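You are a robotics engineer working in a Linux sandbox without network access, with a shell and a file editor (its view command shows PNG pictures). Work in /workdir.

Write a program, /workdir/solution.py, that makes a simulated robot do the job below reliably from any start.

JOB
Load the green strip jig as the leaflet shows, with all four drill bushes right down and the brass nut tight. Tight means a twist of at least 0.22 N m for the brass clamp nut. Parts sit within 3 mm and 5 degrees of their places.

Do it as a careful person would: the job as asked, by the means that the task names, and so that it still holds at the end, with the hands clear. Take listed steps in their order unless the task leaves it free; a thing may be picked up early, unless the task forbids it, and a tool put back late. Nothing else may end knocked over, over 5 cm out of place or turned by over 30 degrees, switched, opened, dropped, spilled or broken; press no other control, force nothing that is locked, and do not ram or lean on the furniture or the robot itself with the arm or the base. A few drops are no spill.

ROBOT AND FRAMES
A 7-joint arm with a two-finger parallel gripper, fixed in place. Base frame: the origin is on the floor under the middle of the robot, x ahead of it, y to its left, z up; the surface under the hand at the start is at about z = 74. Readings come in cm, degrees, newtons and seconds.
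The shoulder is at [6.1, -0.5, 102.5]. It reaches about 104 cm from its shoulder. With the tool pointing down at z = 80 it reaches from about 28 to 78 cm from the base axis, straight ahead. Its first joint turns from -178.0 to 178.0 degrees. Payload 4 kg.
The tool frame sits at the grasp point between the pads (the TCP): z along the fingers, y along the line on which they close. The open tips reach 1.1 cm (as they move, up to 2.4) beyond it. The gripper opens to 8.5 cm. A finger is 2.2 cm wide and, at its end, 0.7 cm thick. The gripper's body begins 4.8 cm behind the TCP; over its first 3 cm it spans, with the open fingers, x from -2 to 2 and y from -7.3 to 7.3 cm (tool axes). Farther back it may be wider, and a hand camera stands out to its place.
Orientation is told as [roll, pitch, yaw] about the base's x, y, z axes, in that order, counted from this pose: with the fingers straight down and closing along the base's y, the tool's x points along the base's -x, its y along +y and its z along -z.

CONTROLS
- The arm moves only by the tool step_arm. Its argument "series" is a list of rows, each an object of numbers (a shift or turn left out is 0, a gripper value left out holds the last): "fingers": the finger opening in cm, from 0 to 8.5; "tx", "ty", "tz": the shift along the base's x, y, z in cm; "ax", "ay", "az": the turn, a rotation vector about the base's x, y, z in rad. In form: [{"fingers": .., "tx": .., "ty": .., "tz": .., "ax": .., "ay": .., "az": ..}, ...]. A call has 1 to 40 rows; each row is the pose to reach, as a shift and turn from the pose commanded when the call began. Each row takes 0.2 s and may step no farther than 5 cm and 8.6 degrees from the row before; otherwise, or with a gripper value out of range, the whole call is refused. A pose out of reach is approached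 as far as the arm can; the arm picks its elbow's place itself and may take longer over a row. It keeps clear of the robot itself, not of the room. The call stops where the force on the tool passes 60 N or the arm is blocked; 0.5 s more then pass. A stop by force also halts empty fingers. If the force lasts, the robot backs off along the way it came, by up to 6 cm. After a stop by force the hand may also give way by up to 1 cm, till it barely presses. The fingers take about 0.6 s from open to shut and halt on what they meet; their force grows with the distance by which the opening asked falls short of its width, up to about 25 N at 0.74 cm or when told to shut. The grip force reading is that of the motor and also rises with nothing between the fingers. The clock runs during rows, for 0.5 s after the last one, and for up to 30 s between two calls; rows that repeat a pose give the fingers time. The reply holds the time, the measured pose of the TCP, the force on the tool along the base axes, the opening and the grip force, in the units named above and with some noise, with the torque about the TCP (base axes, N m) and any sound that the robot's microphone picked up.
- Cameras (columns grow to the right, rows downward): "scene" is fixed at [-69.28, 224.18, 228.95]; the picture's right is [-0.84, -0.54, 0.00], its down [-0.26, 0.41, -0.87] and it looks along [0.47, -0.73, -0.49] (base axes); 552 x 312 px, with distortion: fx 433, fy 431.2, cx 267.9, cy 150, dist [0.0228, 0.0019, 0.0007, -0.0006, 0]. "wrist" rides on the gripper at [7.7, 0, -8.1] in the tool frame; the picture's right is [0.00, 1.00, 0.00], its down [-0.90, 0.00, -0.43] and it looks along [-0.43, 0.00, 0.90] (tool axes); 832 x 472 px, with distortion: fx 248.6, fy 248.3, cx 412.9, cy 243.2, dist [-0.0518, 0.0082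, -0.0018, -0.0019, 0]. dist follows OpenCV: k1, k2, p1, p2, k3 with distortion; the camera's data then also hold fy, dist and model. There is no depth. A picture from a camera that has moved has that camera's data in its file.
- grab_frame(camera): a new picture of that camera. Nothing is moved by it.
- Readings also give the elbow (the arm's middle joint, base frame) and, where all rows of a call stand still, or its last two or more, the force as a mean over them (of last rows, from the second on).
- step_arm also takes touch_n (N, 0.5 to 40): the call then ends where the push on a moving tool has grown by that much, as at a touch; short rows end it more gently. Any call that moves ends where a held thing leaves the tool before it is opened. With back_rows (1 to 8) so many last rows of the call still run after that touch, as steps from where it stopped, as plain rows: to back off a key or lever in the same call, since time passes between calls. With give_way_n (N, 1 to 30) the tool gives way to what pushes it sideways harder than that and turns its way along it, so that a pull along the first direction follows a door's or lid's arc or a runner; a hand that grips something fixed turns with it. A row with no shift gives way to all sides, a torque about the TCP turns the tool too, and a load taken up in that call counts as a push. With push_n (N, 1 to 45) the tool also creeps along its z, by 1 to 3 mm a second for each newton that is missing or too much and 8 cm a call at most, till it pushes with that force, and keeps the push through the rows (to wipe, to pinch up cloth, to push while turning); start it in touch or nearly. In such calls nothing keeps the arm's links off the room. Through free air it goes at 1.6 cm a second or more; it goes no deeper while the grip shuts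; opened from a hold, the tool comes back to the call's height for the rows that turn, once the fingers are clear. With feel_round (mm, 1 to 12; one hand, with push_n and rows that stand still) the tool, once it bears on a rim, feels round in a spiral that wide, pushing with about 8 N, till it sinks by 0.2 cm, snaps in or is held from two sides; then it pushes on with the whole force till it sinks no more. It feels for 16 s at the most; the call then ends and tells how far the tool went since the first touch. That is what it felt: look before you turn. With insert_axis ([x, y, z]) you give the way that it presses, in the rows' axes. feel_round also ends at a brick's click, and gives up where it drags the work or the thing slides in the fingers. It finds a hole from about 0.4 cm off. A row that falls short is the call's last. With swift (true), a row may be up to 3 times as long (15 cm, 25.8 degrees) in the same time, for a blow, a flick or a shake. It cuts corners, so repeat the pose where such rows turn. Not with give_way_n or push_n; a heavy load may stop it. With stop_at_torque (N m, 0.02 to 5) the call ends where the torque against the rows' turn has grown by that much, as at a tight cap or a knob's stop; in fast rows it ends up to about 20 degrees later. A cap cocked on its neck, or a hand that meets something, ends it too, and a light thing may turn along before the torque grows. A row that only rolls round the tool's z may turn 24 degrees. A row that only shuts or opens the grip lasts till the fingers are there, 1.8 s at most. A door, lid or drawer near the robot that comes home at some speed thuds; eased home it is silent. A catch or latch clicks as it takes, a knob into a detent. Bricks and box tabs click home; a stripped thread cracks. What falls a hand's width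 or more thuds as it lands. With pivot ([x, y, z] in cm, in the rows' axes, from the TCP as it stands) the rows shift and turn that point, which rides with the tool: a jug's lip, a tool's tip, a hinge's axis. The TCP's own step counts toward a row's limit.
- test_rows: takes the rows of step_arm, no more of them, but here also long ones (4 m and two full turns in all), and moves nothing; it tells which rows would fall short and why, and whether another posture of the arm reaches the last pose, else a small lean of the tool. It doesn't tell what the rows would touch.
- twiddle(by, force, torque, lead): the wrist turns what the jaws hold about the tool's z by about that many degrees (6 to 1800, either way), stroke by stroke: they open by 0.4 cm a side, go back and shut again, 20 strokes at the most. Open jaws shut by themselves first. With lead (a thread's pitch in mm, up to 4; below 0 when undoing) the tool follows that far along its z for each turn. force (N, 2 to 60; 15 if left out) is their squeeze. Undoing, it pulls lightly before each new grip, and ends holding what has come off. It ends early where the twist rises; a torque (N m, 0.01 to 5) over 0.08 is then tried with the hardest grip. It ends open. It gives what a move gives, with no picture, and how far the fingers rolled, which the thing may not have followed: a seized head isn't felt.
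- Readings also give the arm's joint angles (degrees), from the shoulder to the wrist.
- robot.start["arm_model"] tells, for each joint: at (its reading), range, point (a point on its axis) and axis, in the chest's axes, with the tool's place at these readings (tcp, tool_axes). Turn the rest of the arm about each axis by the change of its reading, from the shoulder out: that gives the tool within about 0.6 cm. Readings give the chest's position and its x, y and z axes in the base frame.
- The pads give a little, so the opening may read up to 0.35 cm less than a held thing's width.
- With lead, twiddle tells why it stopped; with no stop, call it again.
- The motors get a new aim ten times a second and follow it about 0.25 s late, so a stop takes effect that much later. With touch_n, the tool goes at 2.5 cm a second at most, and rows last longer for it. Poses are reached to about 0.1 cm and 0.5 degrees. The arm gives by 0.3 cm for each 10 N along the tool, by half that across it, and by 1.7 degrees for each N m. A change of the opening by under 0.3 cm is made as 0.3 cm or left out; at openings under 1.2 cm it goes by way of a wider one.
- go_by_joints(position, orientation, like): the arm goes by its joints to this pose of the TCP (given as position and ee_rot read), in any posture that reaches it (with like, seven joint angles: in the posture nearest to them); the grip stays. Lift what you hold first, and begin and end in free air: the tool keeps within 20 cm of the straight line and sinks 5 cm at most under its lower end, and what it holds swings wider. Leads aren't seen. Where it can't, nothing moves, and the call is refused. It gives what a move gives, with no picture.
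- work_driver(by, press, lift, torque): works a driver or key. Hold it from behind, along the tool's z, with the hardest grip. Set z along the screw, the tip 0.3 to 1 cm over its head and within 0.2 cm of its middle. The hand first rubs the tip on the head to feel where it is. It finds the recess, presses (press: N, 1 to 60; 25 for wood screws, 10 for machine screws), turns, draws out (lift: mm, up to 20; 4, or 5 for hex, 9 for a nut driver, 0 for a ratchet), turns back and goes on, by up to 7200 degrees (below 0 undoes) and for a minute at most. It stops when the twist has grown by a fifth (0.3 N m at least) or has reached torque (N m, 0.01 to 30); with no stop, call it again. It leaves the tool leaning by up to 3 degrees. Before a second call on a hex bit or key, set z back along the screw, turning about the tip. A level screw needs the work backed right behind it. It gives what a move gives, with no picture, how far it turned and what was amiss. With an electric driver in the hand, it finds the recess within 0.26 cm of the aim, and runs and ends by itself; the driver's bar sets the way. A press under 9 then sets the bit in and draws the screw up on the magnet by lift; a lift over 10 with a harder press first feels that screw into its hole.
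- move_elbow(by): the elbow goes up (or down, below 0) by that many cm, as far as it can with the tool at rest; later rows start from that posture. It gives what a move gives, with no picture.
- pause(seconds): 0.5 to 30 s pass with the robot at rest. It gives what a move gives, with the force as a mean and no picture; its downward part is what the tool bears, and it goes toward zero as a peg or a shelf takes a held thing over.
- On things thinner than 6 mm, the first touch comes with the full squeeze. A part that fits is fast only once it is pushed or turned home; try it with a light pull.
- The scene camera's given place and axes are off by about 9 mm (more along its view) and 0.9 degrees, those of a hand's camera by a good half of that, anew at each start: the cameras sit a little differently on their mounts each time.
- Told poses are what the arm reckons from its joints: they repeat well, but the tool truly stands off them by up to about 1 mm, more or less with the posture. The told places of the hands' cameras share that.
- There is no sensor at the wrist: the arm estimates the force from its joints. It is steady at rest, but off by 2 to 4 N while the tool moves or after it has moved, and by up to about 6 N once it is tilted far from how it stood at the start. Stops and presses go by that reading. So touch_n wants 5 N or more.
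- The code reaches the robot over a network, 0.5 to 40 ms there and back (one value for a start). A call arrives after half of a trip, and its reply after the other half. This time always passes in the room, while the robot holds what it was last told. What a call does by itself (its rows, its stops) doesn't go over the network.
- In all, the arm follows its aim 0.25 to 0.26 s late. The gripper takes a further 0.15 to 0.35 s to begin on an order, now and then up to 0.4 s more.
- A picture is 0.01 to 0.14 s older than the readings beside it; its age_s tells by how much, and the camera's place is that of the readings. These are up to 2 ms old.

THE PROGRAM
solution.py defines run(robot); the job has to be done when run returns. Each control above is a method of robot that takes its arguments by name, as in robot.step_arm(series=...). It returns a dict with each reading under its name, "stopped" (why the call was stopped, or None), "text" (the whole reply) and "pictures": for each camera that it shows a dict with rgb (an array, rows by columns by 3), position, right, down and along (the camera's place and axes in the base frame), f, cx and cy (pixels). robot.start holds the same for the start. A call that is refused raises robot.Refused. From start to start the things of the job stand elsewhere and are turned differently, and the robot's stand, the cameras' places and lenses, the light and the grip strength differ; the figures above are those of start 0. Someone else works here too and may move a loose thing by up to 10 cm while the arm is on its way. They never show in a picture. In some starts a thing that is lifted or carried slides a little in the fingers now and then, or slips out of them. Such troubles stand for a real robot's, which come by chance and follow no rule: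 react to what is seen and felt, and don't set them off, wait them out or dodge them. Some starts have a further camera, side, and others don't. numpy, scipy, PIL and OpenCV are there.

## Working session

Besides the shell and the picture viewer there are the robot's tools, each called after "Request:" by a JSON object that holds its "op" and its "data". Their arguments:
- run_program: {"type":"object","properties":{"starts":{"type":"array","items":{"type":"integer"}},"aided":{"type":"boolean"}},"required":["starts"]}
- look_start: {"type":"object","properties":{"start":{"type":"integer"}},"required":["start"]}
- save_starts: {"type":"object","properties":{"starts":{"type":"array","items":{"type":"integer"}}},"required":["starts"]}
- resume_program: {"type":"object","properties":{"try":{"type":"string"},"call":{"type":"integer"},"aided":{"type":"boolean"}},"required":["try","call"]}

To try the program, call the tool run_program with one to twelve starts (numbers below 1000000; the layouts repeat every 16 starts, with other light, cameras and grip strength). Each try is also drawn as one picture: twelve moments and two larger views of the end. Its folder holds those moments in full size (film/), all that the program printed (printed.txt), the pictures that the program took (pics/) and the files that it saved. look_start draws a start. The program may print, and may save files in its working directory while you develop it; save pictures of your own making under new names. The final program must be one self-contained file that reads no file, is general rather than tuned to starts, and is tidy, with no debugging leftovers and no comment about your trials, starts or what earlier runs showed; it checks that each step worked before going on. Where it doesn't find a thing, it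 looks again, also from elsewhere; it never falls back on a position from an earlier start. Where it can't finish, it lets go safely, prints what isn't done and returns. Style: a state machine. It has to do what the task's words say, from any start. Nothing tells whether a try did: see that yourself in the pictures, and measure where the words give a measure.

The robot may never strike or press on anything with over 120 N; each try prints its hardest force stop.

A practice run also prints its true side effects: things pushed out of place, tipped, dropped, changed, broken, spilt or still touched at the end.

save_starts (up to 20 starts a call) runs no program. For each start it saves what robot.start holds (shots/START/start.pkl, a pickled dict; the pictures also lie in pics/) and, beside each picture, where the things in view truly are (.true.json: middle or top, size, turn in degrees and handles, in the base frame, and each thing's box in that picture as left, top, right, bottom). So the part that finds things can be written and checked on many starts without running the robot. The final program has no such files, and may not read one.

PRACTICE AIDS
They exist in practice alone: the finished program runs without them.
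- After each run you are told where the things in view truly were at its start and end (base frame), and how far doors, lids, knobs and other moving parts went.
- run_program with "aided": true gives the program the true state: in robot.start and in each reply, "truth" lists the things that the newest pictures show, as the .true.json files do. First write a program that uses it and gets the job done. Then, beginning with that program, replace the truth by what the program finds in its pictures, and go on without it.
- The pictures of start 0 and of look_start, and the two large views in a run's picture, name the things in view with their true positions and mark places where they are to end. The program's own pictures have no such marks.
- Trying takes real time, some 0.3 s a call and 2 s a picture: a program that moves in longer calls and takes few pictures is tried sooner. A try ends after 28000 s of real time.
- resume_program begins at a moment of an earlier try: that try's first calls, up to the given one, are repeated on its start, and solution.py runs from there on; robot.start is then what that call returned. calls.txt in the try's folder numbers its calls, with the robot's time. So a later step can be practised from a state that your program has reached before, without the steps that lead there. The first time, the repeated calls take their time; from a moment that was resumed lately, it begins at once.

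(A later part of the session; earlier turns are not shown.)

Request:
{"op": "run_program", "data": {"starts": [300000,310001,320002,330003,340004,350005,360006,370007]}}

```text
start 300000: the program ran to its end; ended at 784 s after 276 calls; force stops 0; side effects: none; picture: runs/041_start300000/film.png
truly, at the start (base frame, cm): steel wear strip middle [54.3, 31.0, 74.6], turned 28.0 degrees; blue bush plate middle [74.4, 45.5, 74.7], turned 19.0 degrees; large drill bush middle [56.0, -1.7, 75.3], turned -137.0 degrees; large drill bush middle [71.0, -15.2, 75.9], turned -90.0 degrees; small drill bush middle [65.3, -20.2, 75.3], turned -15.0 degrees; small drill bush middle [62.7, -28.0, 75.3], turned 170.0 degrees; clamp collar middle [80.5, -20.4, 74.7], turned 169.0 degrees; brass clamp nut middle [48.2, -20.1, 74.9], turned 122.0 degrees; drill bush block middle [71.0, -17.0, 74.9], turned -90.0 degrees
truly, at the end (base frame, cm): steel wear strip middle [66.0, 10.0, 76.6], turned 90.0 degrees; blue bush plate middle [66.0, 10.0, 77.9], turned -90.0 degrees; large drill bush middle [66.0, 16.2, 78.5], turned -67.0 degrees; large drill bush middle [66.0, 3.8, 78.5], turned 0.0 degrees; small drill bush middle [66.0, 6.7, 78.5], turned 90.0 degrees; small drill bush middle [66.0, 13.3, 78.5], turned -101.0 degrees; clamp collar middle [66.1, 10.0, 79.3], turned -85.0 degrees; brass clamp nut middle [66.0, 10.0, 80.9], turned -152.0 degrees; leaflet middle [90.6, 11.8, 87.3], turned -99.0 degrees; drill bush block middle [71.0, -17.0, 74.9], turned -90.0 degrees
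The jig is loaded and the nut bears a twist of 0.34 N m.

start 310001: the program ran to its end; ended at 890 s after 354 calls; force stops 0; side effects: none; picture: runs/041_start310001/film.png
truly, at the start (base frame, cm): steel wear strip middle [56.5, 15.7, 74.6], turned -88.0 degrees; blue bush plate middle [65.2, 37.9, 74.7], turned 147.0 degrees; large drill bush middle [58.7, -5.3, 75.3], turned -67.0 degrees; large drill bush middle [59.5, -12.4, 75.3], turned -156.0 degrees; small drill bush middle [74.8, -17.6, 75.9], turned -90.0 degrees; small drill bush middle [62.4, -30.5, 75.3], turned 172.0 degrees; clamp collar middle [77.5, -3.7, 74.7], turned -151.0 degrees; brass clamp nut middle [60.3, -21.3, 74.9], turned -20.0 degrees
truly, at the end (base frame, cm): steel wear strip middle [66.0, 10.0, 76.6], turned -90.0 degrees; blue bush plate middle [66.0, 9.9, 77.9], turned 90.0 degrees; large drill bush middle [66.0, 3.8, 78.5], turned 23.0 degrees; large drill bush middle [66.0, 16.2, 78.5], turned -102.0 degrees; small drill bush middle [66.0, 6.7, 78.5], turned 0.0 degrees; small drill bush middle [66.0, 13.2, 78.5], turned -99.0 degrees; clamp collar middle [66.0, 10.0, 79.3], turned -91.0 degrees; brass clamp nut middle [66.0, 10.0, 80.9], turned 71.0 degrees; leaflet middle [89.9, 22.3, 87.3], turned -97.0 degrees; drill bush block middle [74.8, -15.6, 74.9], turned -90.0 degrees
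TAKE broke off: stopped in row 8: the held thing left the tool; the commanded pose is now the measured one
TAKE broke off: stopped in row 6: the held thing left the tool; the commanded pose is now the measured one
AIM broke off: something has moved
The jig is loaded and the nut bears a twist of 0.39 N m.

start 320002: the program ran to its end; ended at 807 s after 304 calls; force stops 0; side effects: none; picture: runs/041_start320002/film.png
truly, at the start (base frame, cm): steel wear strip middle [41.8, 29.3, 74.6], turned 164.0 degrees; blue bush plate middle [57.0, 57.5, 74.7], turned -29.0 degrees; large drill bush middle [72.8, 7.4, 75.3], turned 135.0 degrees; large drill bush middle [58.4, -9.6, 75.3], turned -62.0 degrees; small drill bush middle [66.4, -6.5, 75.9], turned 115.0 degrees; small drill bush middle [75.9, -7.5, 75.3], turned 74.0 degrees; clamp collar middle [72.4, 12.3, 74.7], turned 174.0 degrees; brass clamp nut middle [52.9, -3.2, 74.9], turned 116.0 degrees
truly, at the end (base frame, cm): steel wear strip middle [61.0, 20.0, 76.6], turned 90.0 degrees; blue bush plate middle [61.0, 20.0, 77.9], turned -90.0 degrees; large drill bush middle [61.0, 13.8, 78.5], turned -164.0 degrees; large drill bush middle [61.0, 26.2, 78.5], turned 29.0 degrees; small drill bush middle [61.0, 16.7, 78.5], turned -176.0 degrees; small drill bush middle [61.0, 23.3, 78.5], turned 134.0 degrees; clamp collar middle [61.0, 20.0, 79.3], turned -109.0 degrees; brass clamp nut middle [61.0, 20.0, 80.9], turned 159.0 degrees; leaflet middle [90.2, 21.8, 87.3], turned -84.0 degrees; drill bush block middle [66.8, -8.4, 74.9], turned -83.0 degrees
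The jig is loaded and the nut bears a twist of 0.35 N m.

start 330003: the program ran to its end; ended at 806 s after 309 calls; force stops 0; side effects: none; picture: runs/041_start330003/film.png
truly, at the start (base frame, cm): steel wear strip middle [48.6, 39.8, 74.6], turned 116.0 degrees; blue bush plate middle [69.0, 51.5, 74.7], turned 112.0 degrees; large drill bush middle [73.8, 3.5, 75.9], turned -83.0 degrees; large drill bush middle [74.2, -0.1, 75.9], turned -83.0 degrees; small drill bush middle [83.3, -10.1, 75.3], turned -158.0 degrees; small drill bush middle [67.8, -10.5, 75.3], turned 83.0 degrees; clamp collar middle [60.1, -0.1, 74.7], turned -171.0 degrees; brass clamp nut middle [51.7, -9.6, 74.9], turned -29.0 degrees
truly, at the end (base frame, cm): steel wear strip middle [66.0, 20.0, 76.6], turned 90.0 degrees; blue bush plate middle [66.0, 20.0, 77.9], turned 90.0 degrees; large drill bush middle [66.0, 13.8, 78.5], turned -78.0 degrees; large drill bush middle [66.0, 26.2, 78.5], turned 0.0 degrees; small drill bush middle [66.0, 23.3, 78.5], turned -70.0 degrees; small drill bush middle [66.0, 16.7, 78.5], turned 123.0 degrees; clamp collar middle [66.0, 20.0, 79.3], turned -95.0 degrees; brass clamp nut middle [66.0, 20.0, 80.9], turned 11.0 degrees; drill bush block middle [74.4, -1.9, 74.9], turned -83.0 degrees; leaflet middle [93.2, 33.4, 87.3], turned -78.0 degrees
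The jig is loaded and the nut bears a twist of 0.45 N m.

start 340004: the program ran to its end; ended at 808 s after 297 calls; force stops 0; side effects: none; picture: runs/041_start340004/film.png
truly, at the start (base frame, cm): steel wear strip middle [45.9, 28.9, 74.6], turned 27.0 degrees; blue bush plate middle [65.6, 30.9, 74.7], turned -152.0 degrees; large drill bush middle [74.2, 1.1, 75.3], turned 75.0 degrees; large drill bush middle [73.6, -6.2, 75.3], turned 34.0 degrees; small drill bush middle [75.2, -23.0, 75.3], turned -31.0 degrees; small drill bush middle [59.3, -25.8, 75.3], turned -177.0 degrees; clamp collar middle [50.5, 7.3, 74.7], turned 82.0 degrees; brass clamp nut middle [41.0, -16.6, 74.9], turned -15.0 degrees; drill bush block middle [66.0, -22.0, 74.9], turned -90.0 degrees
truly, at the end (base frame, cm): steel wear strip middle [61.0, 5.0, 76.6], turned -90.0 degrees; blue bush plate middle [61.0, 4.9, 77.9], turned -90.0 degrees; large drill bush middle [61.0, -1.3, 78.5], turned 30.0 degrees; large drill bush middle [61.0, 11.1, 78.5], turned 76.0 degrees; small drill bush middle [61.0, 8.2, 78.5], turned 74.0 degrees; small drill bush middle [61.0, 1.6, 78.5], turned -87.0 degrees; clamp collar middle [61.0, 5.0, 79.3], turned 127.0 degrees; brass clamp nut middle [61.0, 5.0, 80.9], turned 71.0 degrees; leaflet middle [91.5, 4.6, 87.3], turned -91.0 degrees; drill bush block middle [66.0, -22.0, 74.9], turned -90.0 degrees
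LOWER broke off: the part slipped out
The jig is loaded and the nut bears a twist of 0.56 N m.

start 350005: the program ran to its end; ended at 869 s after 339 calls; force stops 0; side effects: none; picture: runs/041_start350005/film.png
truly, at the start (base frame, cm): steel wear strip middle [53.6, 17.6, 74.6], turned 159.0 degrees; blue bush plate middle [79.8, 29.2, 74.7], turned 60.0 degrees; large drill bush middle [59.7, -5.6, 75.3], turned 73.0 degrees; large drill bush middle [83.6, -8.1, 75.9], turned -113.0 degrees; small drill bush middle [72.0, -13.7, 75.3], turned 153.0 degrees; small drill bush middle [85.2, -17.5, 75.0], turned -113.0 degrees; clamp collar middle [54.6, -6.4, 74.7], turned 84.0 degrees; brass clamp nut middle [54.3, -25.0, 74.9], turned 107.0 degrees
truly, at the end (base frame, cm): steel wear strip middle [71.0, 4.9, 76.6], turned 90.0 degrees; blue bush plate middle [71.0, 4.9, 77.9], turned 90.0 degrees; large drill bush middle [71.0, -1.3, 78.5], turned 44.0 degrees; large drill bush middle [71.0, 11.1, 78.5], turned -30.0 degrees; small drill bush middle [71.0, 1.6, 78.5], turned -133.0 degrees; small drill bush middle [71.0, 8.2, 78.5], turned 134.0 degrees; clamp collar middle [71.0, 4.9, 79.3], turned 113.0 degrees; brass clamp nut middle [71.0, 5.0, 80.9], turned 161.0 degrees; drill bush block middle [82.9, -9.7, 74.9], turned -113.0 degrees; leaflet middle [101.5, -3.1, 87.3], turned -88.0 degrees
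The jig is loaded and the nut bears a twist of 0.46 N m.

start 360006: the program ran to its end; ended at 943 s after 363 calls; force stops 0; side effects: none; picture: runs/041_start360006/film.png
truly, at the start (base frame, cm): steel wear strip middle [67.1, 49.2, 74.6], turned 43.0 degrees; blue bush plate middle [54.6, 34.7, 74.7], turned -157.0 degrees; large drill bush middle [56.4, 1.8, 75.3], turned -162.0 degrees; large drill bush middle [62.1, -11.0, 75.3], turned -30.0 degrees; small drill bush middle [72.3, -14.4, 75.9], turned -90.0 degrees; small drill bush middle [78.0, -15.1, 75.3], turned 83.0 degrees; clamp collar middle [75.2, -1.3, 74.7], turned 132.0 degrees; brass clamp nut middle [56.0, -13.2, 74.9], turned 38.0 degrees
truly, at the end (base frame, cm): steel wear strip middle [66.0, 15.0, 76.6], turned 90.0 degrees; blue bush plate middle [66.0, 15.0, 77.9], turned -90.0 degrees; large drill bush middle [66.0, 21.2, 78.5], turned 105.0 degrees; large drill bush middle [66.0, 8.8, 78.5], turned 61.0 degrees; small drill bush middle [66.0, 11.7, 78.5], turned 13.0 degrees; small drill bush middle [66.0, 18.3, 78.5], turned 173.0 degrees; clamp collar middle [66.0, 15.0, 79.3], turned 163.0 degrees; brass clamp nut middle [66.0, 15.0, 80.9], turned 92.0 degrees; leaflet middle [91.0, 15.6, 87.3], turned -93.0 degrees; drill bush block middle [72.3, -12.4, 74.9], turned -90.0 degrees
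BRING broke off: stopped in row 10: the held thing left the tool; the commanded pose is now the measured one
AIM broke off: something has moved
The jig is loaded and the nut bears a twist of 0.33 N m.

start 370007: the program ran to its end; ended at 789 s after 309 calls; force stops 0; side effects: none; picture: runs/041_start370007/film.png
truly, at the start (base frame, cm): steel wear strip middle [49.3, -50.5, 74.6], turned 6.0 degrees; blue bush plate middle [66.3, -60.4, 74.7], turned -172.0 degrees; large drill bush middle [10.1, -66.2, 75.9], turned -179.0 degrees; large drill bush middle [17.0, -74.0, 75.3], turned 22.0 degrees; small drill bush middle [7.4, -60.1, 75.3], turned -122.0 degrees; small drill bush middle [4.3, -54.6, 75.3], turned 19.0 degrees; clamp collar middle [19.7, -54.5, 74.7], turned -146.0 degrees; brass clamp nut middle [4.7, -38.7, 74.9], turned 30.0 degrees
truly, at the end (base frame, cm): steel wear strip middle [35.0, -61.0, 76.6], turned 0.0 degrees; blue bush plate middle [35.0, -61.0, 77.9], turned 180.0 degrees; large drill bush middle [28.8, -61.0, 78.5], turned -105.0 degrees; large drill bush middle [41.3, -61.0, 78.5], turned 97.0 degrees; small drill bush middle [38.3, -61.0, 78.5], turned -91.0 degrees; small drill bush middle [31.7, -61.0, 78.5], turned 48.0 degrees; clamp collar middle [35.1, -61.0, 79.3], turned -102.0 degrees; brass clamp nut middle [35.0, -61.0, 80.9], turned 84.0 degrees; leaflet middle [48.1, -78.2, 87.3], turned -180.0 degrees; drill bush block middle [4.7, -66.4, 74.9], turned -179.0 degrees
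The jig is loaded and the nut bears a twist of 0.39 N m.
```

Request:
{"op": "run_program", "data": {"starts": [380008,390009,400010,410011,420012,430013,440014,450015]}}

```text
start 380008: the program ran to its end; ended at 1046 s after 441 calls; force stops 0; side effects: none; picture: runs/042_start380008/film.png
truly, at the start (base frame, cm): steel wear strip middle [45.7, 41.8, 74.6], turned 160.0 degrees; blue bush plate middle [71.1, 31.5, 74.7], turned -109.0 degrees; large drill bush middle [68.7, 6.0, 75.3], turned 102.0 degrees; large drill bush middle [67.2, -8.2, 75.9], turned -93.0 degrees; small drill bush middle [63.3, -3.4, 74.9], turned 91.0 degrees; small drill bush middle [78.6, -11.3, 75.3], turned -99.0 degrees; clamp collar middle [57.8, -7.3, 74.7], turned 70.0 degrees; brass clamp nut middle [49.2, -10.0, 74.9], turned 116.0 degrees; drill bush block middle [67.1, -10.0, 74.9], turned -93.0 degrees
truly, at the end (base frame, cm): steel wear strip middle [61.0, 14.9, 76.6], turned 90.0 degrees; blue bush plate middle [61.0, 15.0, 77.9], turned -90.0 degrees; large drill bush middle [61.0, 21.2, 78.5], turned 176.0 degrees; large drill bush middle [60.9, 8.8, 78.5], turned -30.0 degrees; small drill bush middle [61.0, 11.7, 78.5], turned -87.0 degrees; small drill bush middle [61.0, 18.3, 78.5], turned 150.0 degrees; clamp collar middle [61.0, 15.0, 79.3], turned 162.0 degrees; brass clamp nut middle [61.0, 15.0, 80.9], turned -171.0 degrees; leaflet middle [92.0, 11.0, 87.3], turned -91.0 degrees; drill bush block middle [67.1, -10.0, 74.9], turned -93.0 degrees
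BRING broke off: stopped in row 7: the held thing left the tool; the commanded pose is now the measured one
AIM broke off: something has moved
The jig is loaded and the nut bears a twist of 0.43 N m.

start 390009: the program ran to its end; ended at 825 s after 317 calls; force stops 0; side effects: none; picture: runs/042_start390009/film.png
truly, at the start (base frame, cm): steel wear strip middle [46.2, 1.5, 74.6], turned 67.0 degrees; blue bush plate middle [62.5, 41.7, 74.7], turned -75.0 degrees; large drill bush middle [69.4, -8.3, 75.3], turned -52.0 degrees; large drill bush middle [53.2, -13.8, 75.3], turned -129.0 degrees; small drill bush middle [62.7, -11.7, 75.3], turned 130.0 degrees; small drill bush middle [58.5, -16.8, 75.3], turned 93.0 degrees; clamp collar middle [69.2, 7.6, 74.7], turned 18.0 degrees; brass clamp nut middle [49.9, -25.3, 74.9], turned 155.0 degrees
truly, at the end (base frame, cm): steel wear strip middle [61.0, 5.0, 76.6], turned 90.0 degrees; blue bush plate middle [61.0, 5.0, 77.9], turned -90.0 degrees; large drill bush middle [61.0, 11.2, 78.5], turned 38.0 degrees; large drill bush middle [61.1, -1.2, 78.5], turned -113.0 degrees; small drill bush middle [61.0, 1.7, 78.5], turned 144.0 degrees; small drill bush middle [61.1, 8.3, 78.5], turned 124.0 degrees; clamp collar middle [61.0, 4.9, 79.3], turned 78.0 degrees; brass clamp nut middle [61.0, 5.0, 80.9], turned -107.0 degrees; leaflet middle [87.8, 5.7, 87.3], turned -74.0 degrees; drill bush block middle [66.0, -22.0, 74.9], turned -90.0 degrees
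TAKE broke off: the width is wrong
The jig is loaded and the nut bears a twist of 0.38 N m.

start 400010: the program ran to its end; ended at 726 s after 273 calls; force stops 0; side effects: none; picture: runs/042_start400010/film.png
truly, at the start (base frame, cm): steel wear strip middle [57.0, 32.0, 74.6], turned 63.0 degrees; blue bush plate middle [70.6, 7.3, 74.7], turned 72.0 degrees; large drill bush middle [76.5, -8.2, 75.3], turned 106.0 degrees; large drill bush middle [56.9, -15.9, 75.3], turned -111.0 degrees; small drill bush middle [65.5, -17.5, 75.9], turned -86.0 degrees; small drill bush middle [60.8, -31.7, 75.3], turned -168.0 degrees; clamp collar middle [50.0, 10.0, 74.7], turned -163.0 degrees; brass clamp nut middle [57.9, -8.1, 74.9], turned -92.0 degrees; drill bush block middle [65.4, -15.5, 74.9], turned -86.0 degrees
truly, at the end (base frame, cm): steel wear strip middle [61.0, 10.0, 76.6], turned 90.0 degrees; blue bush plate middle [61.0, 10.0, 77.9], turned 90.0 degrees; large drill bush middle [61.0, 3.8, 78.5], turned 120.0 degrees; large drill bush middle [61.0, 16.2, 78.5], turned -36.0 degrees; small drill bush middle [61.0, 6.7, 78.5], turned 15.0 degrees; small drill bush middle [61.1, 13.3, 78.5], turned -48.0 degrees; clamp collar middle [61.0, 10.0, 79.3], turned -89.0 degrees; brass clamp nut middle [61.0, 10.0, 80.9], turned -16.0 degrees; leaflet middle [91.9, 10.4, 87.3], turned -96.0 degrees; drill bush block middle [65.4, -15.5, 74.9], turned -86.0 degrees
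The jig is loaded and the nut bears a twist of 0.30 N m.

start 410011: the program ran to its end; ended at 883 s after 357 calls; force stops 0; side effects: none; picture: runs/042_start410011/film.png
truly, at the start (base frame, cm): steel wear strip middle [56.4, 52.6, 74.6], turned -70.0 degrees; blue bush plate middle [49.6, 27.8, 74.7], turned 100.0 degrees; large drill bush middle [58.9, 3.4, 75.3], turned -143.0 degrees; large drill bush middle [70.0, -5.9, 75.3], turned 99.0 degrees; small drill bush middle [76.3, -3.9, 74.9], turned -67.0 degrees; small drill bush middle [60.7, -2.4, 75.3], turned 135.0 degrees; clamp collar middle [47.6, 12.1, 74.7], turned -85.0 degrees; brass clamp nut middle [43.5, -8.0, 74.9], turned -40.0 degrees; leaflet middle [85.7, 32.8, 87.3], turned -75.0 degrees
truly, at the end (base frame, cm): steel wear strip middle [66.0, 20.0, 76.6], turned -90.0 degrees; blue bush plate middle [66.0, 20.0, 77.9], turned 90.0 degrees; large drill bush middle [66.0, 13.7, 78.5], turned -129.0 degrees; large drill bush middle [66.0, 26.2, 78.5], turned 140.0 degrees; small drill bush middle [66.0, 23.2, 78.5], turned 72.0 degrees; small drill bush middle [66.1, 16.7, 78.5], turned -150.0 degrees; clamp collar middle [66.0, 20.0, 79.3], turned -55.0 degrees; brass clamp nut middle [66.0, 20.0, 80.9], turned 35.0 degrees; leaflet middle [85.7, 32.8, 87.3], turned -75.0 degrees; drill bush block middle [79.7, -1.0, 74.9], turned -64.0 degrees
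BRING broke off: stopped in row 10: the held thing left the tool; the commanded pose is now the measured one
TAKE broke off: stopped in row 6: the held thing left the tool; the commanded pose is now the measured one
AIM broke off: something has moved
The jig is loaded and the nut bears a twist of 0.35 N m.

start 420012: the program ran to its end; ended at 744 s after 279 calls; force stops 0; side effects: none; picture: runs/042_start420012/film.png
truly, at the start (base frame, cm): steel wear strip middle [55.7, 43.9, 74.6], turned -7.0 degrees; blue bush plate middle [71.8, 36.8, 74.7], turned -89.0 degrees; large drill bush middle [60.1, 6.4, 75.3], turned 100.0 degrees; large drill bush middle [70.2, 8.0, 75.9], turned -107.0 degrees; small drill bush middle [73.9, -6.1, 75.3], turned -71.0 degrees; small drill bush middle [57.4, -12.4, 75.3], turned 16.0 degrees; clamp collar middle [71.3, -11.6, 74.7], turned -8.0 degrees; brass clamp nut middle [48.4, -9.7, 74.9], turned 174.0 degrees
truly, at the end (base frame, cm): steel wear strip middle [61.0, 25.0, 76.6], turned -90.0 degrees; blue bush plate middle [61.0, 25.0, 77.9], turned -90.0 degrees; large drill bush middle [61.0, 31.2, 78.5], turned 175.0 degrees; large drill bush middle [61.0, 18.8, 78.5], turned -45.0 degrees; small drill bush middle [61.0, 28.2, 78.5], turned 34.0 degrees; small drill bush middle [61.0, 21.7, 78.5], turned 75.0 degrees; clamp collar middle [61.0, 25.0, 79.3], turned 82.0 degrees; brass clamp nut middle [61.0, 25.0, 80.9], turned -127.0 degrees; drill bush block middle [69.6, 6.3, 74.9], turned -107.0 degrees; leaflet middle [90.5, 17.6, 87.3], turned -98.0 degrees
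The jig is loaded and the nut bears a twist of 0.36 N m.

start 430013: the program ran to its end; ended at 793 s after 309 calls; force stops 0; side effects: none; picture: runs/042_start430013/film.png
truly, at the start (base frame, cm): steel wear strip middle [39.1, 37.7, 74.6], turned 101.0 degrees; blue bush plate middle [62.4, 64.9, 74.7], turned -153.0 degrees; large drill bush middle [71.9, 20.0, 75.3], turned -16.0 degrees; large drill bush middle [65.1, 9.4, 75.3], turned -51.0 degrees; small drill bush middle [56.7, 7.6, 75.9], turned -93.0 degrees; small drill bush middle [74.8, -1.6, 75.3], turned -177.0 degrees; clamp collar middle [39.0, 23.9, 74.7], turned -99.0 degrees; brass clamp nut middle [58.8, -6.5, 74.9], turned -21.0 degrees; drill bush block middle [56.8, 9.6, 74.9], turned -93.0 degrees
truly, at the end (base frame, cm): steel wear strip middle [61.0, 35.0, 76.6], turned 90.0 degrees; blue bush plate middle [61.0, 35.0, 77.9], turned -90.0 degrees; large drill bush middle [61.0, 41.2, 78.5], turned 0.0 degrees; large drill bush middle [61.0, 28.9, 78.5], turned 24.0 degrees; small drill bush middle [61.0, 31.7, 78.5], turned -44.0 degrees; small drill bush middle [61.0, 38.4, 78.5], turned -57.0 degrees; clamp collar middle [61.0, 35.0, 79.3], turned -69.0 degrees; brass clamp nut middle [61.0, 35.0, 80.9], turned 27.0 degrees; leaflet middle [86.1, 22.7, 87.3], turned -89.0 degrees; drill bush block middle [56.8, 9.6, 74.9], turned -93.0 degrees
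TAKE broke off: stopped in row 8: the held thing left the tool; the commanded pose is now the measured one
AIM broke off: something has moved
The jig is loaded and the nut bears a twist of 0.49 N m.

start 440014: the program ran to its end; ended at 758 s after 286 calls; force stops 0; side effects: none; picture: runs/042_start440014/film.png
truly, at the start (base frame, cm): steel wear strip middle [40.0, 22.4, 74.6], turned 101.0 degrees; blue bush plate middle [79.2, 21.5, 74.7], turned -98.0 degrees; large drill bush middle [75.2, -0.9, 75.3], turned 52.0 degrees; large drill bush middle [59.2, -6.4, 75.9], turned -115.0 degrees; small drill bush middle [70.7, -20.3, 75.3], turned 142.0 degrees; small drill bush middle [84.2, -10.4, 75.3], turned -157.0 degrees; clamp collar middle [79.0, 6.2, 74.7], turned 86.0 degrees; brass clamp nut middle [58.0, -21.2, 74.9], turned -149.0 degrees; drill bush block middle [58.4, -8.0, 74.9], turned -115.0 degrees
truly, at the end (base frame, cm): steel wear strip middle [66.0, 15.0, 76.6], turned 90.0 degrees; blue bush plate middle [66.0, 15.0, 77.9], turned -90.0 degrees; large drill bush middle [66.0, 21.2, 78.5], turned 98.0 degrees; large drill bush middle [65.9, 8.8, 78.5], turned -30.0 degrees; small drill bush middle [66.0, 11.7, 78.5], turned -112.0 degrees; small drill bush middle [66.0, 18.3, 78.5], turned -73.0 degrees; clamp collar middle [66.0, 15.0, 79.3], turned 164.0 degrees; brass clamp nut middle [66.0, 15.0, 80.9], turned -63.0 degrees; leaflet middle [94.6, 20.6, 87.3], turned -91.0 degrees; drill bush block middle [58.4, -8.0, 74.9], turned -115.0 degrees
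The jig is loaded and the nut bears a twist of 0.41 N m.

start 450015: the program ran to its end; ended at 911 s after 352 calls; force stops 0; side effects: none; picture: runs/042_start450015/film.png
truly, at the start (base frame, cm): steel wear strip middle [56.1, 40.5, 74.6], turned 5.0 degrees; blue bush plate middle [41.1, 18.9, 74.7], turned -42.0 degrees; large drill bush middle [72.2, 3.2, 75.3], turned 22.0 degrees; large drill bush middle [71.3, -8.2, 75.9], turned -83.0 degrees; small drill bush middle [53.1, -10.7, 75.3], turned 105.0 degrees; small drill bush middle [64.6, -24.4, 75.3], turned 106.0 degrees; clamp collar middle [51.6, -1.6, 74.7], turned -12.0 degrees; brass clamp nut middle [47.8, -27.8, 74.9], turned 20.0 degrees; drill bush block middle [71.5, -9.9, 74.9], turned -83.0 degrees; leaflet middle [89.8, 3.1, 87.3], turned -82.0 degrees
truly, at the end (base frame, cm): steel wear strip middle [61.0, 10.0, 76.6], turned -90.0 degrees; blue bush plate middle [61.0, 9.9, 77.9], turned -90.0 degrees; large drill bush middle [61.0, 16.1, 78.5], turned -38.0 degrees; large drill bush middle [61.0, 3.8, 78.5], turned 0.0 degrees; small drill bush middle [61.0, 6.6, 78.5], turned -165.0 degrees; small drill bush middle [61.0, 13.2, 78.5], turned -171.0 degrees; clamp collar middle [61.0, 10.0, 79.3], turned 64.0 degrees; brass clamp nut middle [61.0, 10.0, 80.9], turned 116.0 degrees; drill bush block middle [71.5, -9.9, 74.9], turned -83.0 degrees; leaflet middle [89.9, 3.1, 87.3], turned -82.0 degrees
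BRING broke off: stopped in row 9: the held thing left the tool; the commanded pose is now the measured one
TAKE broke off: something is in the way
The jig is loaded and the nut bears a twist of 0.41 N m.
```

View /workdir/runs/042_start450015/film.png

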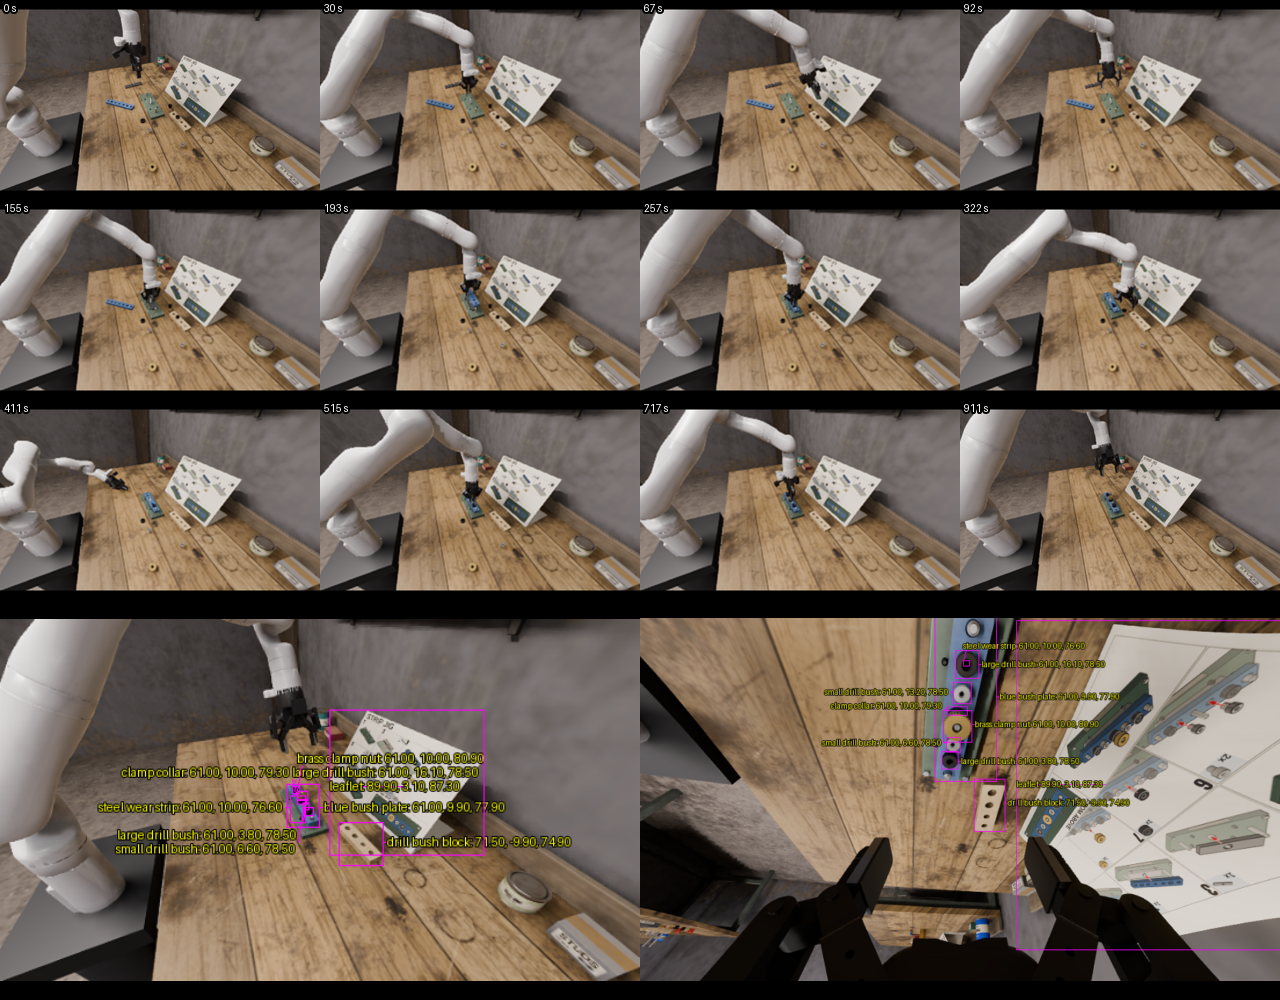

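```bash
cd /workdir; md5sum solution.py
```

```text
ad1a56dbf2714c078fb6819dcf66f3c9  solution.py
```

Request:
{"op": "run_program", "data": {"starts": [511104,622209,733314,844419,955524,166629,277734,888839]}}

```text
start 511104: the program ran to its end; ended at 740 s after 272 calls; force stops 0; side effects: none; picture: runs/043_start511104/film.png
truly, at the start (base frame, cm): steel wear strip middle [54.3, 31.0, 74.6], turned 28.0 degrees; blue bush plate middle [74.4, 45.5, 74.7], turned 19.0 degrees; large drill bush middle [56.0, -1.7, 75.3], turned -137.0 degrees; large drill bush middle [71.0, -15.2, 75.9], turned -90.0 degrees; small drill bush middle [65.3, -20.2, 75.3], turned -15.0 degrees; small drill bush middle [62.7, -28.0, 75.3], turned 170.0 degrees; clamp collar middle [80.5, -20.4, 74.7], turned 169.0 degrees; brass clamp nut middle [48.2, -20.1, 74.9], turned 122.0 degrees; drill bush block middle [71.0, -17.0, 74.9], turned -90.0 degrees
truly, at the end (base frame, cm): steel wear strip middle [66.0, 10.0, 76.6], turned 90.0 degrees; blue bush plate middle [66.0, 10.0, 77.9], turned -90.0 degrees; large drill bush middle [66.0, 16.2, 78.5], turned -46.0 degrees; large drill bush middle [66.0, 3.8, 78.5], turned 0.0 degrees; small drill bush middle [66.0, 6.6, 78.5], turned 90.0 degrees; small drill bush middle [66.0, 13.3, 78.5], turned -85.0 degrees; clamp collar middle [66.0, 10.0, 79.3], turned -85.0 degrees; brass clamp nut middle [66.0, 10.0, 80.9], turned -152.0 degrees; leaflet middle [90.6, 11.8, 87.3], turned -99.0 degrees; drill bush block middle [71.0, -17.0, 74.9], turned -90.0 degrees
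The jig is loaded and the nut bears a twist of 0.41 N m.

start 622209: the program ran to its end; ended at 765 s after 291 calls; force stops 0; side effects: none; picture: runs/043_start622209/film.png
truly, at the start (base frame, cm): steel wear strip middle [56.5, 15.7, 74.6], turned -88.0 degrees; blue bush plate middle [65.2, 37.9, 74.7], turned 147.0 degrees; large drill bush middle [58.7, -5.3, 75.3], turned -67.0 degrees; large drill bush middle [59.5, -12.4, 75.3], turned -156.0 degrees; small drill bush middle [74.8, -17.6, 75.9], turned -90.0 degrees; small drill bush middle [62.4, -30.5, 75.3], turned 172.0 degrees; clamp collar middle [77.5, -3.7, 74.7], turned -151.0 degrees; brass clamp nut middle [60.3, -21.3, 74.9], turned -20.0 degrees
truly, at the end (base frame, cm): steel wear strip middle [66.0, 10.0, 76.6], turned -90.0 degrees; blue bush plate middle [66.0, 10.0, 77.9], turned 90.0 degrees; large drill bush middle [66.0, 3.8, 78.5], turned 23.0 degrees; large drill bush middle [66.0, 16.2, 78.5], turned -65.0 degrees; small drill bush middle [66.0, 13.2, 78.5], turned 0.0 degrees; small drill bush middle [66.0, 6.7, 78.5], turned -83.0 degrees; clamp collar middle [66.1, 10.0, 79.3], turned 179.0 degrees; brass clamp nut middle [66.0, 10.0, 80.9], turned 48.0 degrees; leaflet middle [89.9, 22.3, 87.3], turned -97.0 degrees; drill bush block middle [74.8, -15.6, 74.9], turned -90.0 degrees
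TAKE broke off: the width is wrong
The jig is loaded and the nut bears a twist of 0.50 N m.

start 733314: the program ran to its end; ended at 782 s after 292 calls; force stops 0; side effects: none; picture: runs/043_start733314/film.png
truly, at the start (base frame, cm): steel wear strip middle [41.8, 29.3, 74.6], turned 164.0 degrees; blue bush plate middle [57.0, 57.5, 74.7], turned -29.0 degrees; large drill bush middle [72.8, 7.4, 75.3], turned 135.0 degrees; large drill bush middle [58.4, -9.6, 75.3], turned -62.0 degrees; small drill bush middle [66.4, -6.5, 75.9], turned 115.0 degrees; small drill bush middle [75.9, -7.5, 75.3], turned 74.0 degrees; clamp collar middle [72.4, 12.3, 74.7], turned 174.0 degrees; brass clamp nut middle [52.9, -3.2, 74.9], turned 116.0 degrees
truly, at the end (base frame, cm): steel wear strip middle [61.0, 20.0, 76.6], turned 90.0 degrees; blue bush plate middle [61.0, 20.0, 77.9], turned -90.0 degrees; large drill bush middle [61.0, 13.8, 78.5], turned -165.0 degrees; large drill bush middle [61.0, 26.2, 78.5], turned 28.0 degrees; small drill bush middle [61.0, 16.7, 78.5], turned -161.0 degrees; small drill bush middle [61.0, 23.3, 78.5], turned 164.0 degrees; clamp collar middle [61.0, 19.9, 79.3], turned -109.0 degrees; brass clamp nut middle [61.0, 20.0, 80.9], turned -172.0 degrees; leaflet middle [90.2, 21.8, 87.3], turned -84.0 degrees; drill bush block middle [66.8, -8.4, 74.9], turned -83.0 degrees
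The jig is loaded and the nut bears a twist of 0.38 N m.

start 844419: the program ran to its end; ended at 785 s after 295 calls; force stops 0; side effects: none; picture: runs/043_start844419/film.png
truly, at the start (base frame, cm): steel wear strip middle [48.6, 39.8, 74.6], turned 116.0 degrees; blue bush plate middle [69.0, 51.5, 74.7], turned 112.0 degrees; large drill bush middle [73.8, 3.5, 75.9], turned -83.0 degrees; large drill bush middle [74.2, -0.1, 75.9], turned -83.0 degrees; small drill bush middle [83.3, -10.1, 75.3], turned -158.0 degrees; small drill bush middle [67.8, -10.5, 75.3], turned 83.0 degrees; clamp collar middle [60.1, -0.1, 74.7], turned -171.0 degrees; brass clamp nut middle [51.7, -9.6, 74.9], turned -29.0 degrees; drill bush block middle [74.4, -1.9, 74.9], turned -83.0 degrees
truly, at the end (base frame, cm): steel wear strip middle [66.0, 20.0, 76.6], turned 90.0 degrees; blue bush plate middle [66.0, 20.0, 77.9], turned 90.0 degrees; large drill bush middle [66.0, 13.8, 78.5], turned -75.0 degrees; large drill bush middle [66.0, 26.2, 78.5], turned 0.0 degrees; small drill bush middle [66.0, 23.3, 78.5], turned -68.0 degrees; small drill bush middle [66.0, 16.7, 78.5], turned 172.0 degrees; clamp collar middle [66.0, 20.0, 79.3], turned -80.0 degrees; brass clamp nut middle [66.0, 20.0, 80.9], turned 42.0 degrees; drill bush block middle [74.5, -1.9, 74.9], turned -83.0 degrees; leaflet middle [93.2, 33.4, 87.3], turned -78.0 degrees
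The jig is loaded and the nut bears a twist of 0.47 N m.

start 955524: the program ran to its end; ended at 742 s after 274 calls; force stops 0; side effects: none; picture: runs/043_start955524/film.png
truly, at the start (base frame, cm): steel wear strip middle [45.9, 28.9, 74.6], turned 27.0 degrees; blue bush plate middle [65.6, 30.9, 74.7], turned -152.0 degrees; large drill bush middle [74.2, 1.2, 75.3], turned 75.0 degrees; large drill bush middle [73.7, -6.2, 75.3], turned 34.0 degrees; small drill bush middle [75.2, -23.0, 75.3], turned -31.0 degrees; small drill bush middle [59.3, -25.8, 75.3], turned -177.0 degrees; clamp collar middle [50.5, 7.3, 74.7], turned 82.0 degrees; brass clamp nut middle [41.0, -16.6, 74.9], turned -15.0 degrees
truly, at the end (base frame, cm): steel wear strip middle [61.0, 5.0, 76.6], turned -90.0 degrees; blue bush plate middle [61.0, 5.0, 77.9], turned -90.0 degrees; large drill bush middle [61.0, 11.2, 78.5], turned 105.0 degrees; large drill bush middle [61.0, -1.2, 78.5], turned -25.0 degrees; small drill bush middle [61.0, 8.3, 78.5], turned 74.0 degrees; small drill bush middle [61.0, 1.7, 78.5], turned -72.0 degrees; clamp collar middle [61.0, 5.0, 79.3], turned 111.0 degrees; brass clamp nut middle [61.0, 5.0, 80.9], turned 71.0 degrees; leaflet middle [91.5, 4.6, 87.3], turned -91.0 degrees; drill bush block middle [66.0, -22.0, 74.9], turned -90.0 degrees
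The jig is loaded and the nut bears a twist of 0.40 N m.

start 166629: the program ran to its end; ended at 987 s after 415 calls; force stops 0; side effects: none; picture: runs/043_start166629/film.png
truly, at the start (base frame, cm): steel wear strip middle [53.6, 17.6, 74.6], turned 159.0 degrees; blue bush plate middle [79.8, 29.2, 74.7], turned 60.0 degrees; large drill bush middle [59.7, -5.6, 75.3], turned 73.0 degrees; large drill bush middle [83.6, -8.1, 75.9], turned -113.0 degrees; small drill bush middle [72.0, -13.7, 75.3], turned 153.0 degrees; small drill bush middle [85.2, -17.5, 75.0], turned -113.0 degrees; clamp collar middle [54.6, -6.4, 74.7], turned 84.0 degrees; brass clamp nut middle [54.3, -25.0, 74.9], turned 107.0 degrees; drill bush block middle [82.9, -9.7, 74.9], turned -113.0 degrees
truly, at the end (base frame, cm): steel wear strip middle [71.0, 4.9, 76.6], turned 90.0 degrees; blue bush plate middle [71.0, 4.9, 77.9], turned 90.0 degrees; large drill bush middle [71.0, -1.3, 78.5], turned 19.0 degrees; large drill bush middle [71.0, 11.1, 78.5], turned -45.0 degrees; small drill bush middle [71.0, 1.6, 78.5], turned -116.0 degrees; small drill bush middle [71.0, 8.3, 78.5], turned 107.0 degrees; clamp collar middle [71.0, 5.0, 79.3], turned -169.0 degrees; brass clamp nut middle [71.0, 5.0, 80.9], turned 111.0 degrees; drill bush block middle [82.9, -9.7, 74.9], turned -113.0 degrees; leaflet middle [101.5, -3.1, 87.3], turned -88.0 degrees
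TAKE broke off: stopped in row 8: the held thing left the tool; the commanded pose is now the measured one
TAKE broke off: stopped in row 8: the held thing left the tool; the commanded pose is now the measured one
TAKE broke off: stopped in row 8: the held thing left the tool; the commanded pose is now the measured one
The jig is loaded and the nut bears a twist of 0.32 N m.

start 277734: the program ran to its end; ended at 801 s after 302 calls; force stops 0; side effects: none; picture: runs/043_start277734/film.png
truly, at the start (base frame, cm): steel wear strip middle [67.2, 49.2, 74.6], turned 43.0 degrees; blue bush plate middle [54.6, 34.7, 74.7], turned -157.0 degrees; large drill bush middle [56.4, 1.8, 75.3], turned -162.0 degrees; large drill bush middle [62.1, -11.0, 75.3], turned -30.0 degrees; small drill bush middle [72.3, -14.5, 75.9], turned -90.0 degrees; small drill bush middle [78.0, -15.1, 75.3], turned 83.0 degrees; clamp collar middle [75.2, -1.4, 74.7], turned 132.0 degrees; brass clamp nut middle [56.0, -13.2, 74.9], turned 38.0 degrees
truly, at the end (base frame, cm): steel wear strip middle [66.0, 15.0, 76.6], turned 90.0 degrees; blue bush plate middle [66.0, 15.0, 77.9], turned -90.0 degrees; large drill bush middle [66.0, 8.8, 78.5], turned -134.0 degrees; large drill bush middle [66.0, 21.2, 78.5], turned 70.0 degrees; small drill bush middle [65.9, 11.6, 78.5], turned -30.0 degrees; small drill bush middle [66.0, 18.2, 78.5], turned 172.0 degrees; clamp collar middle [66.1, 15.0, 79.3], turned 162.0 degrees; brass clamp nut middle [66.0, 15.0, 80.9], turned 111.0 degrees; leaflet middle [91.0, 15.5, 87.3], turned -93.0 degrees; drill bush block middle [72.3, -12.5, 74.9], turned -90.0 degrees
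BRING broke off: stopped in row 4: the held thing left the tool; the commanded pose is now the measured one
The jig is loaded and the nut bears a twist of 0.52 N m.

start 888839: the program ran to its end; ended at 957 s after 381 calls; force stops 0; side effects: none; picture: runs/043_start888839/film.png
truly, at the start (base frame, cm): steel wear strip middle [49.3, -50.5, 74.6], turned 6.0 degrees; blue bush plate middle [66.3, -60.4, 74.7], turned -172.0 degrees; large drill bush middle [10.1, -66.2, 75.9], turned -179.0 degrees; large drill bush middle [17.0, -74.0, 75.3], turned 22.0 degrees; small drill bush middle [7.4, -60.1, 75.3], turned -122.0 degrees; small drill bush middle [4.3, -54.6, 75.3], turned 19.0 degrees; clamp collar middle [19.7, -54.5, 74.7], turned -146.0 degrees; brass clamp nut middle [4.7, -38.7, 74.9], turned 30.0 degrees
truly, at the end (base frame, cm): steel wear strip middle [35.0, -61.0, 76.6], turned 0.0 degrees; blue bush plate middle [35.0, -61.0, 77.9], turned -180.0 degrees; large drill bush middle [28.8, -61.0, 78.5], turned -106.0 degrees; large drill bush middle [41.2, -61.0, 78.5], turned 98.0 degrees; small drill bush middle [38.3, -61.0, 78.5], turned -61.0 degrees; small drill bush middle [31.7, -61.0, 78.5], turned 79.0 degrees; clamp collar middle [35.0, -61.0, 79.3], turned 90.0 degrees; brass clamp nut middle [35.0, -61.0, 80.9], turned 86.0 degrees; leaflet middle [48.1, -78.2, 87.3], turned -180.0 degrees; drill bush block middle [4.7, -66.4, 74.9], turned -179.0 degrees
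BRING broke off: stopped in row 8: the held thing left the tool; the commanded pose is now the measured one
The jig is loaded and the nut bears a twist of 0.35 N m.
```

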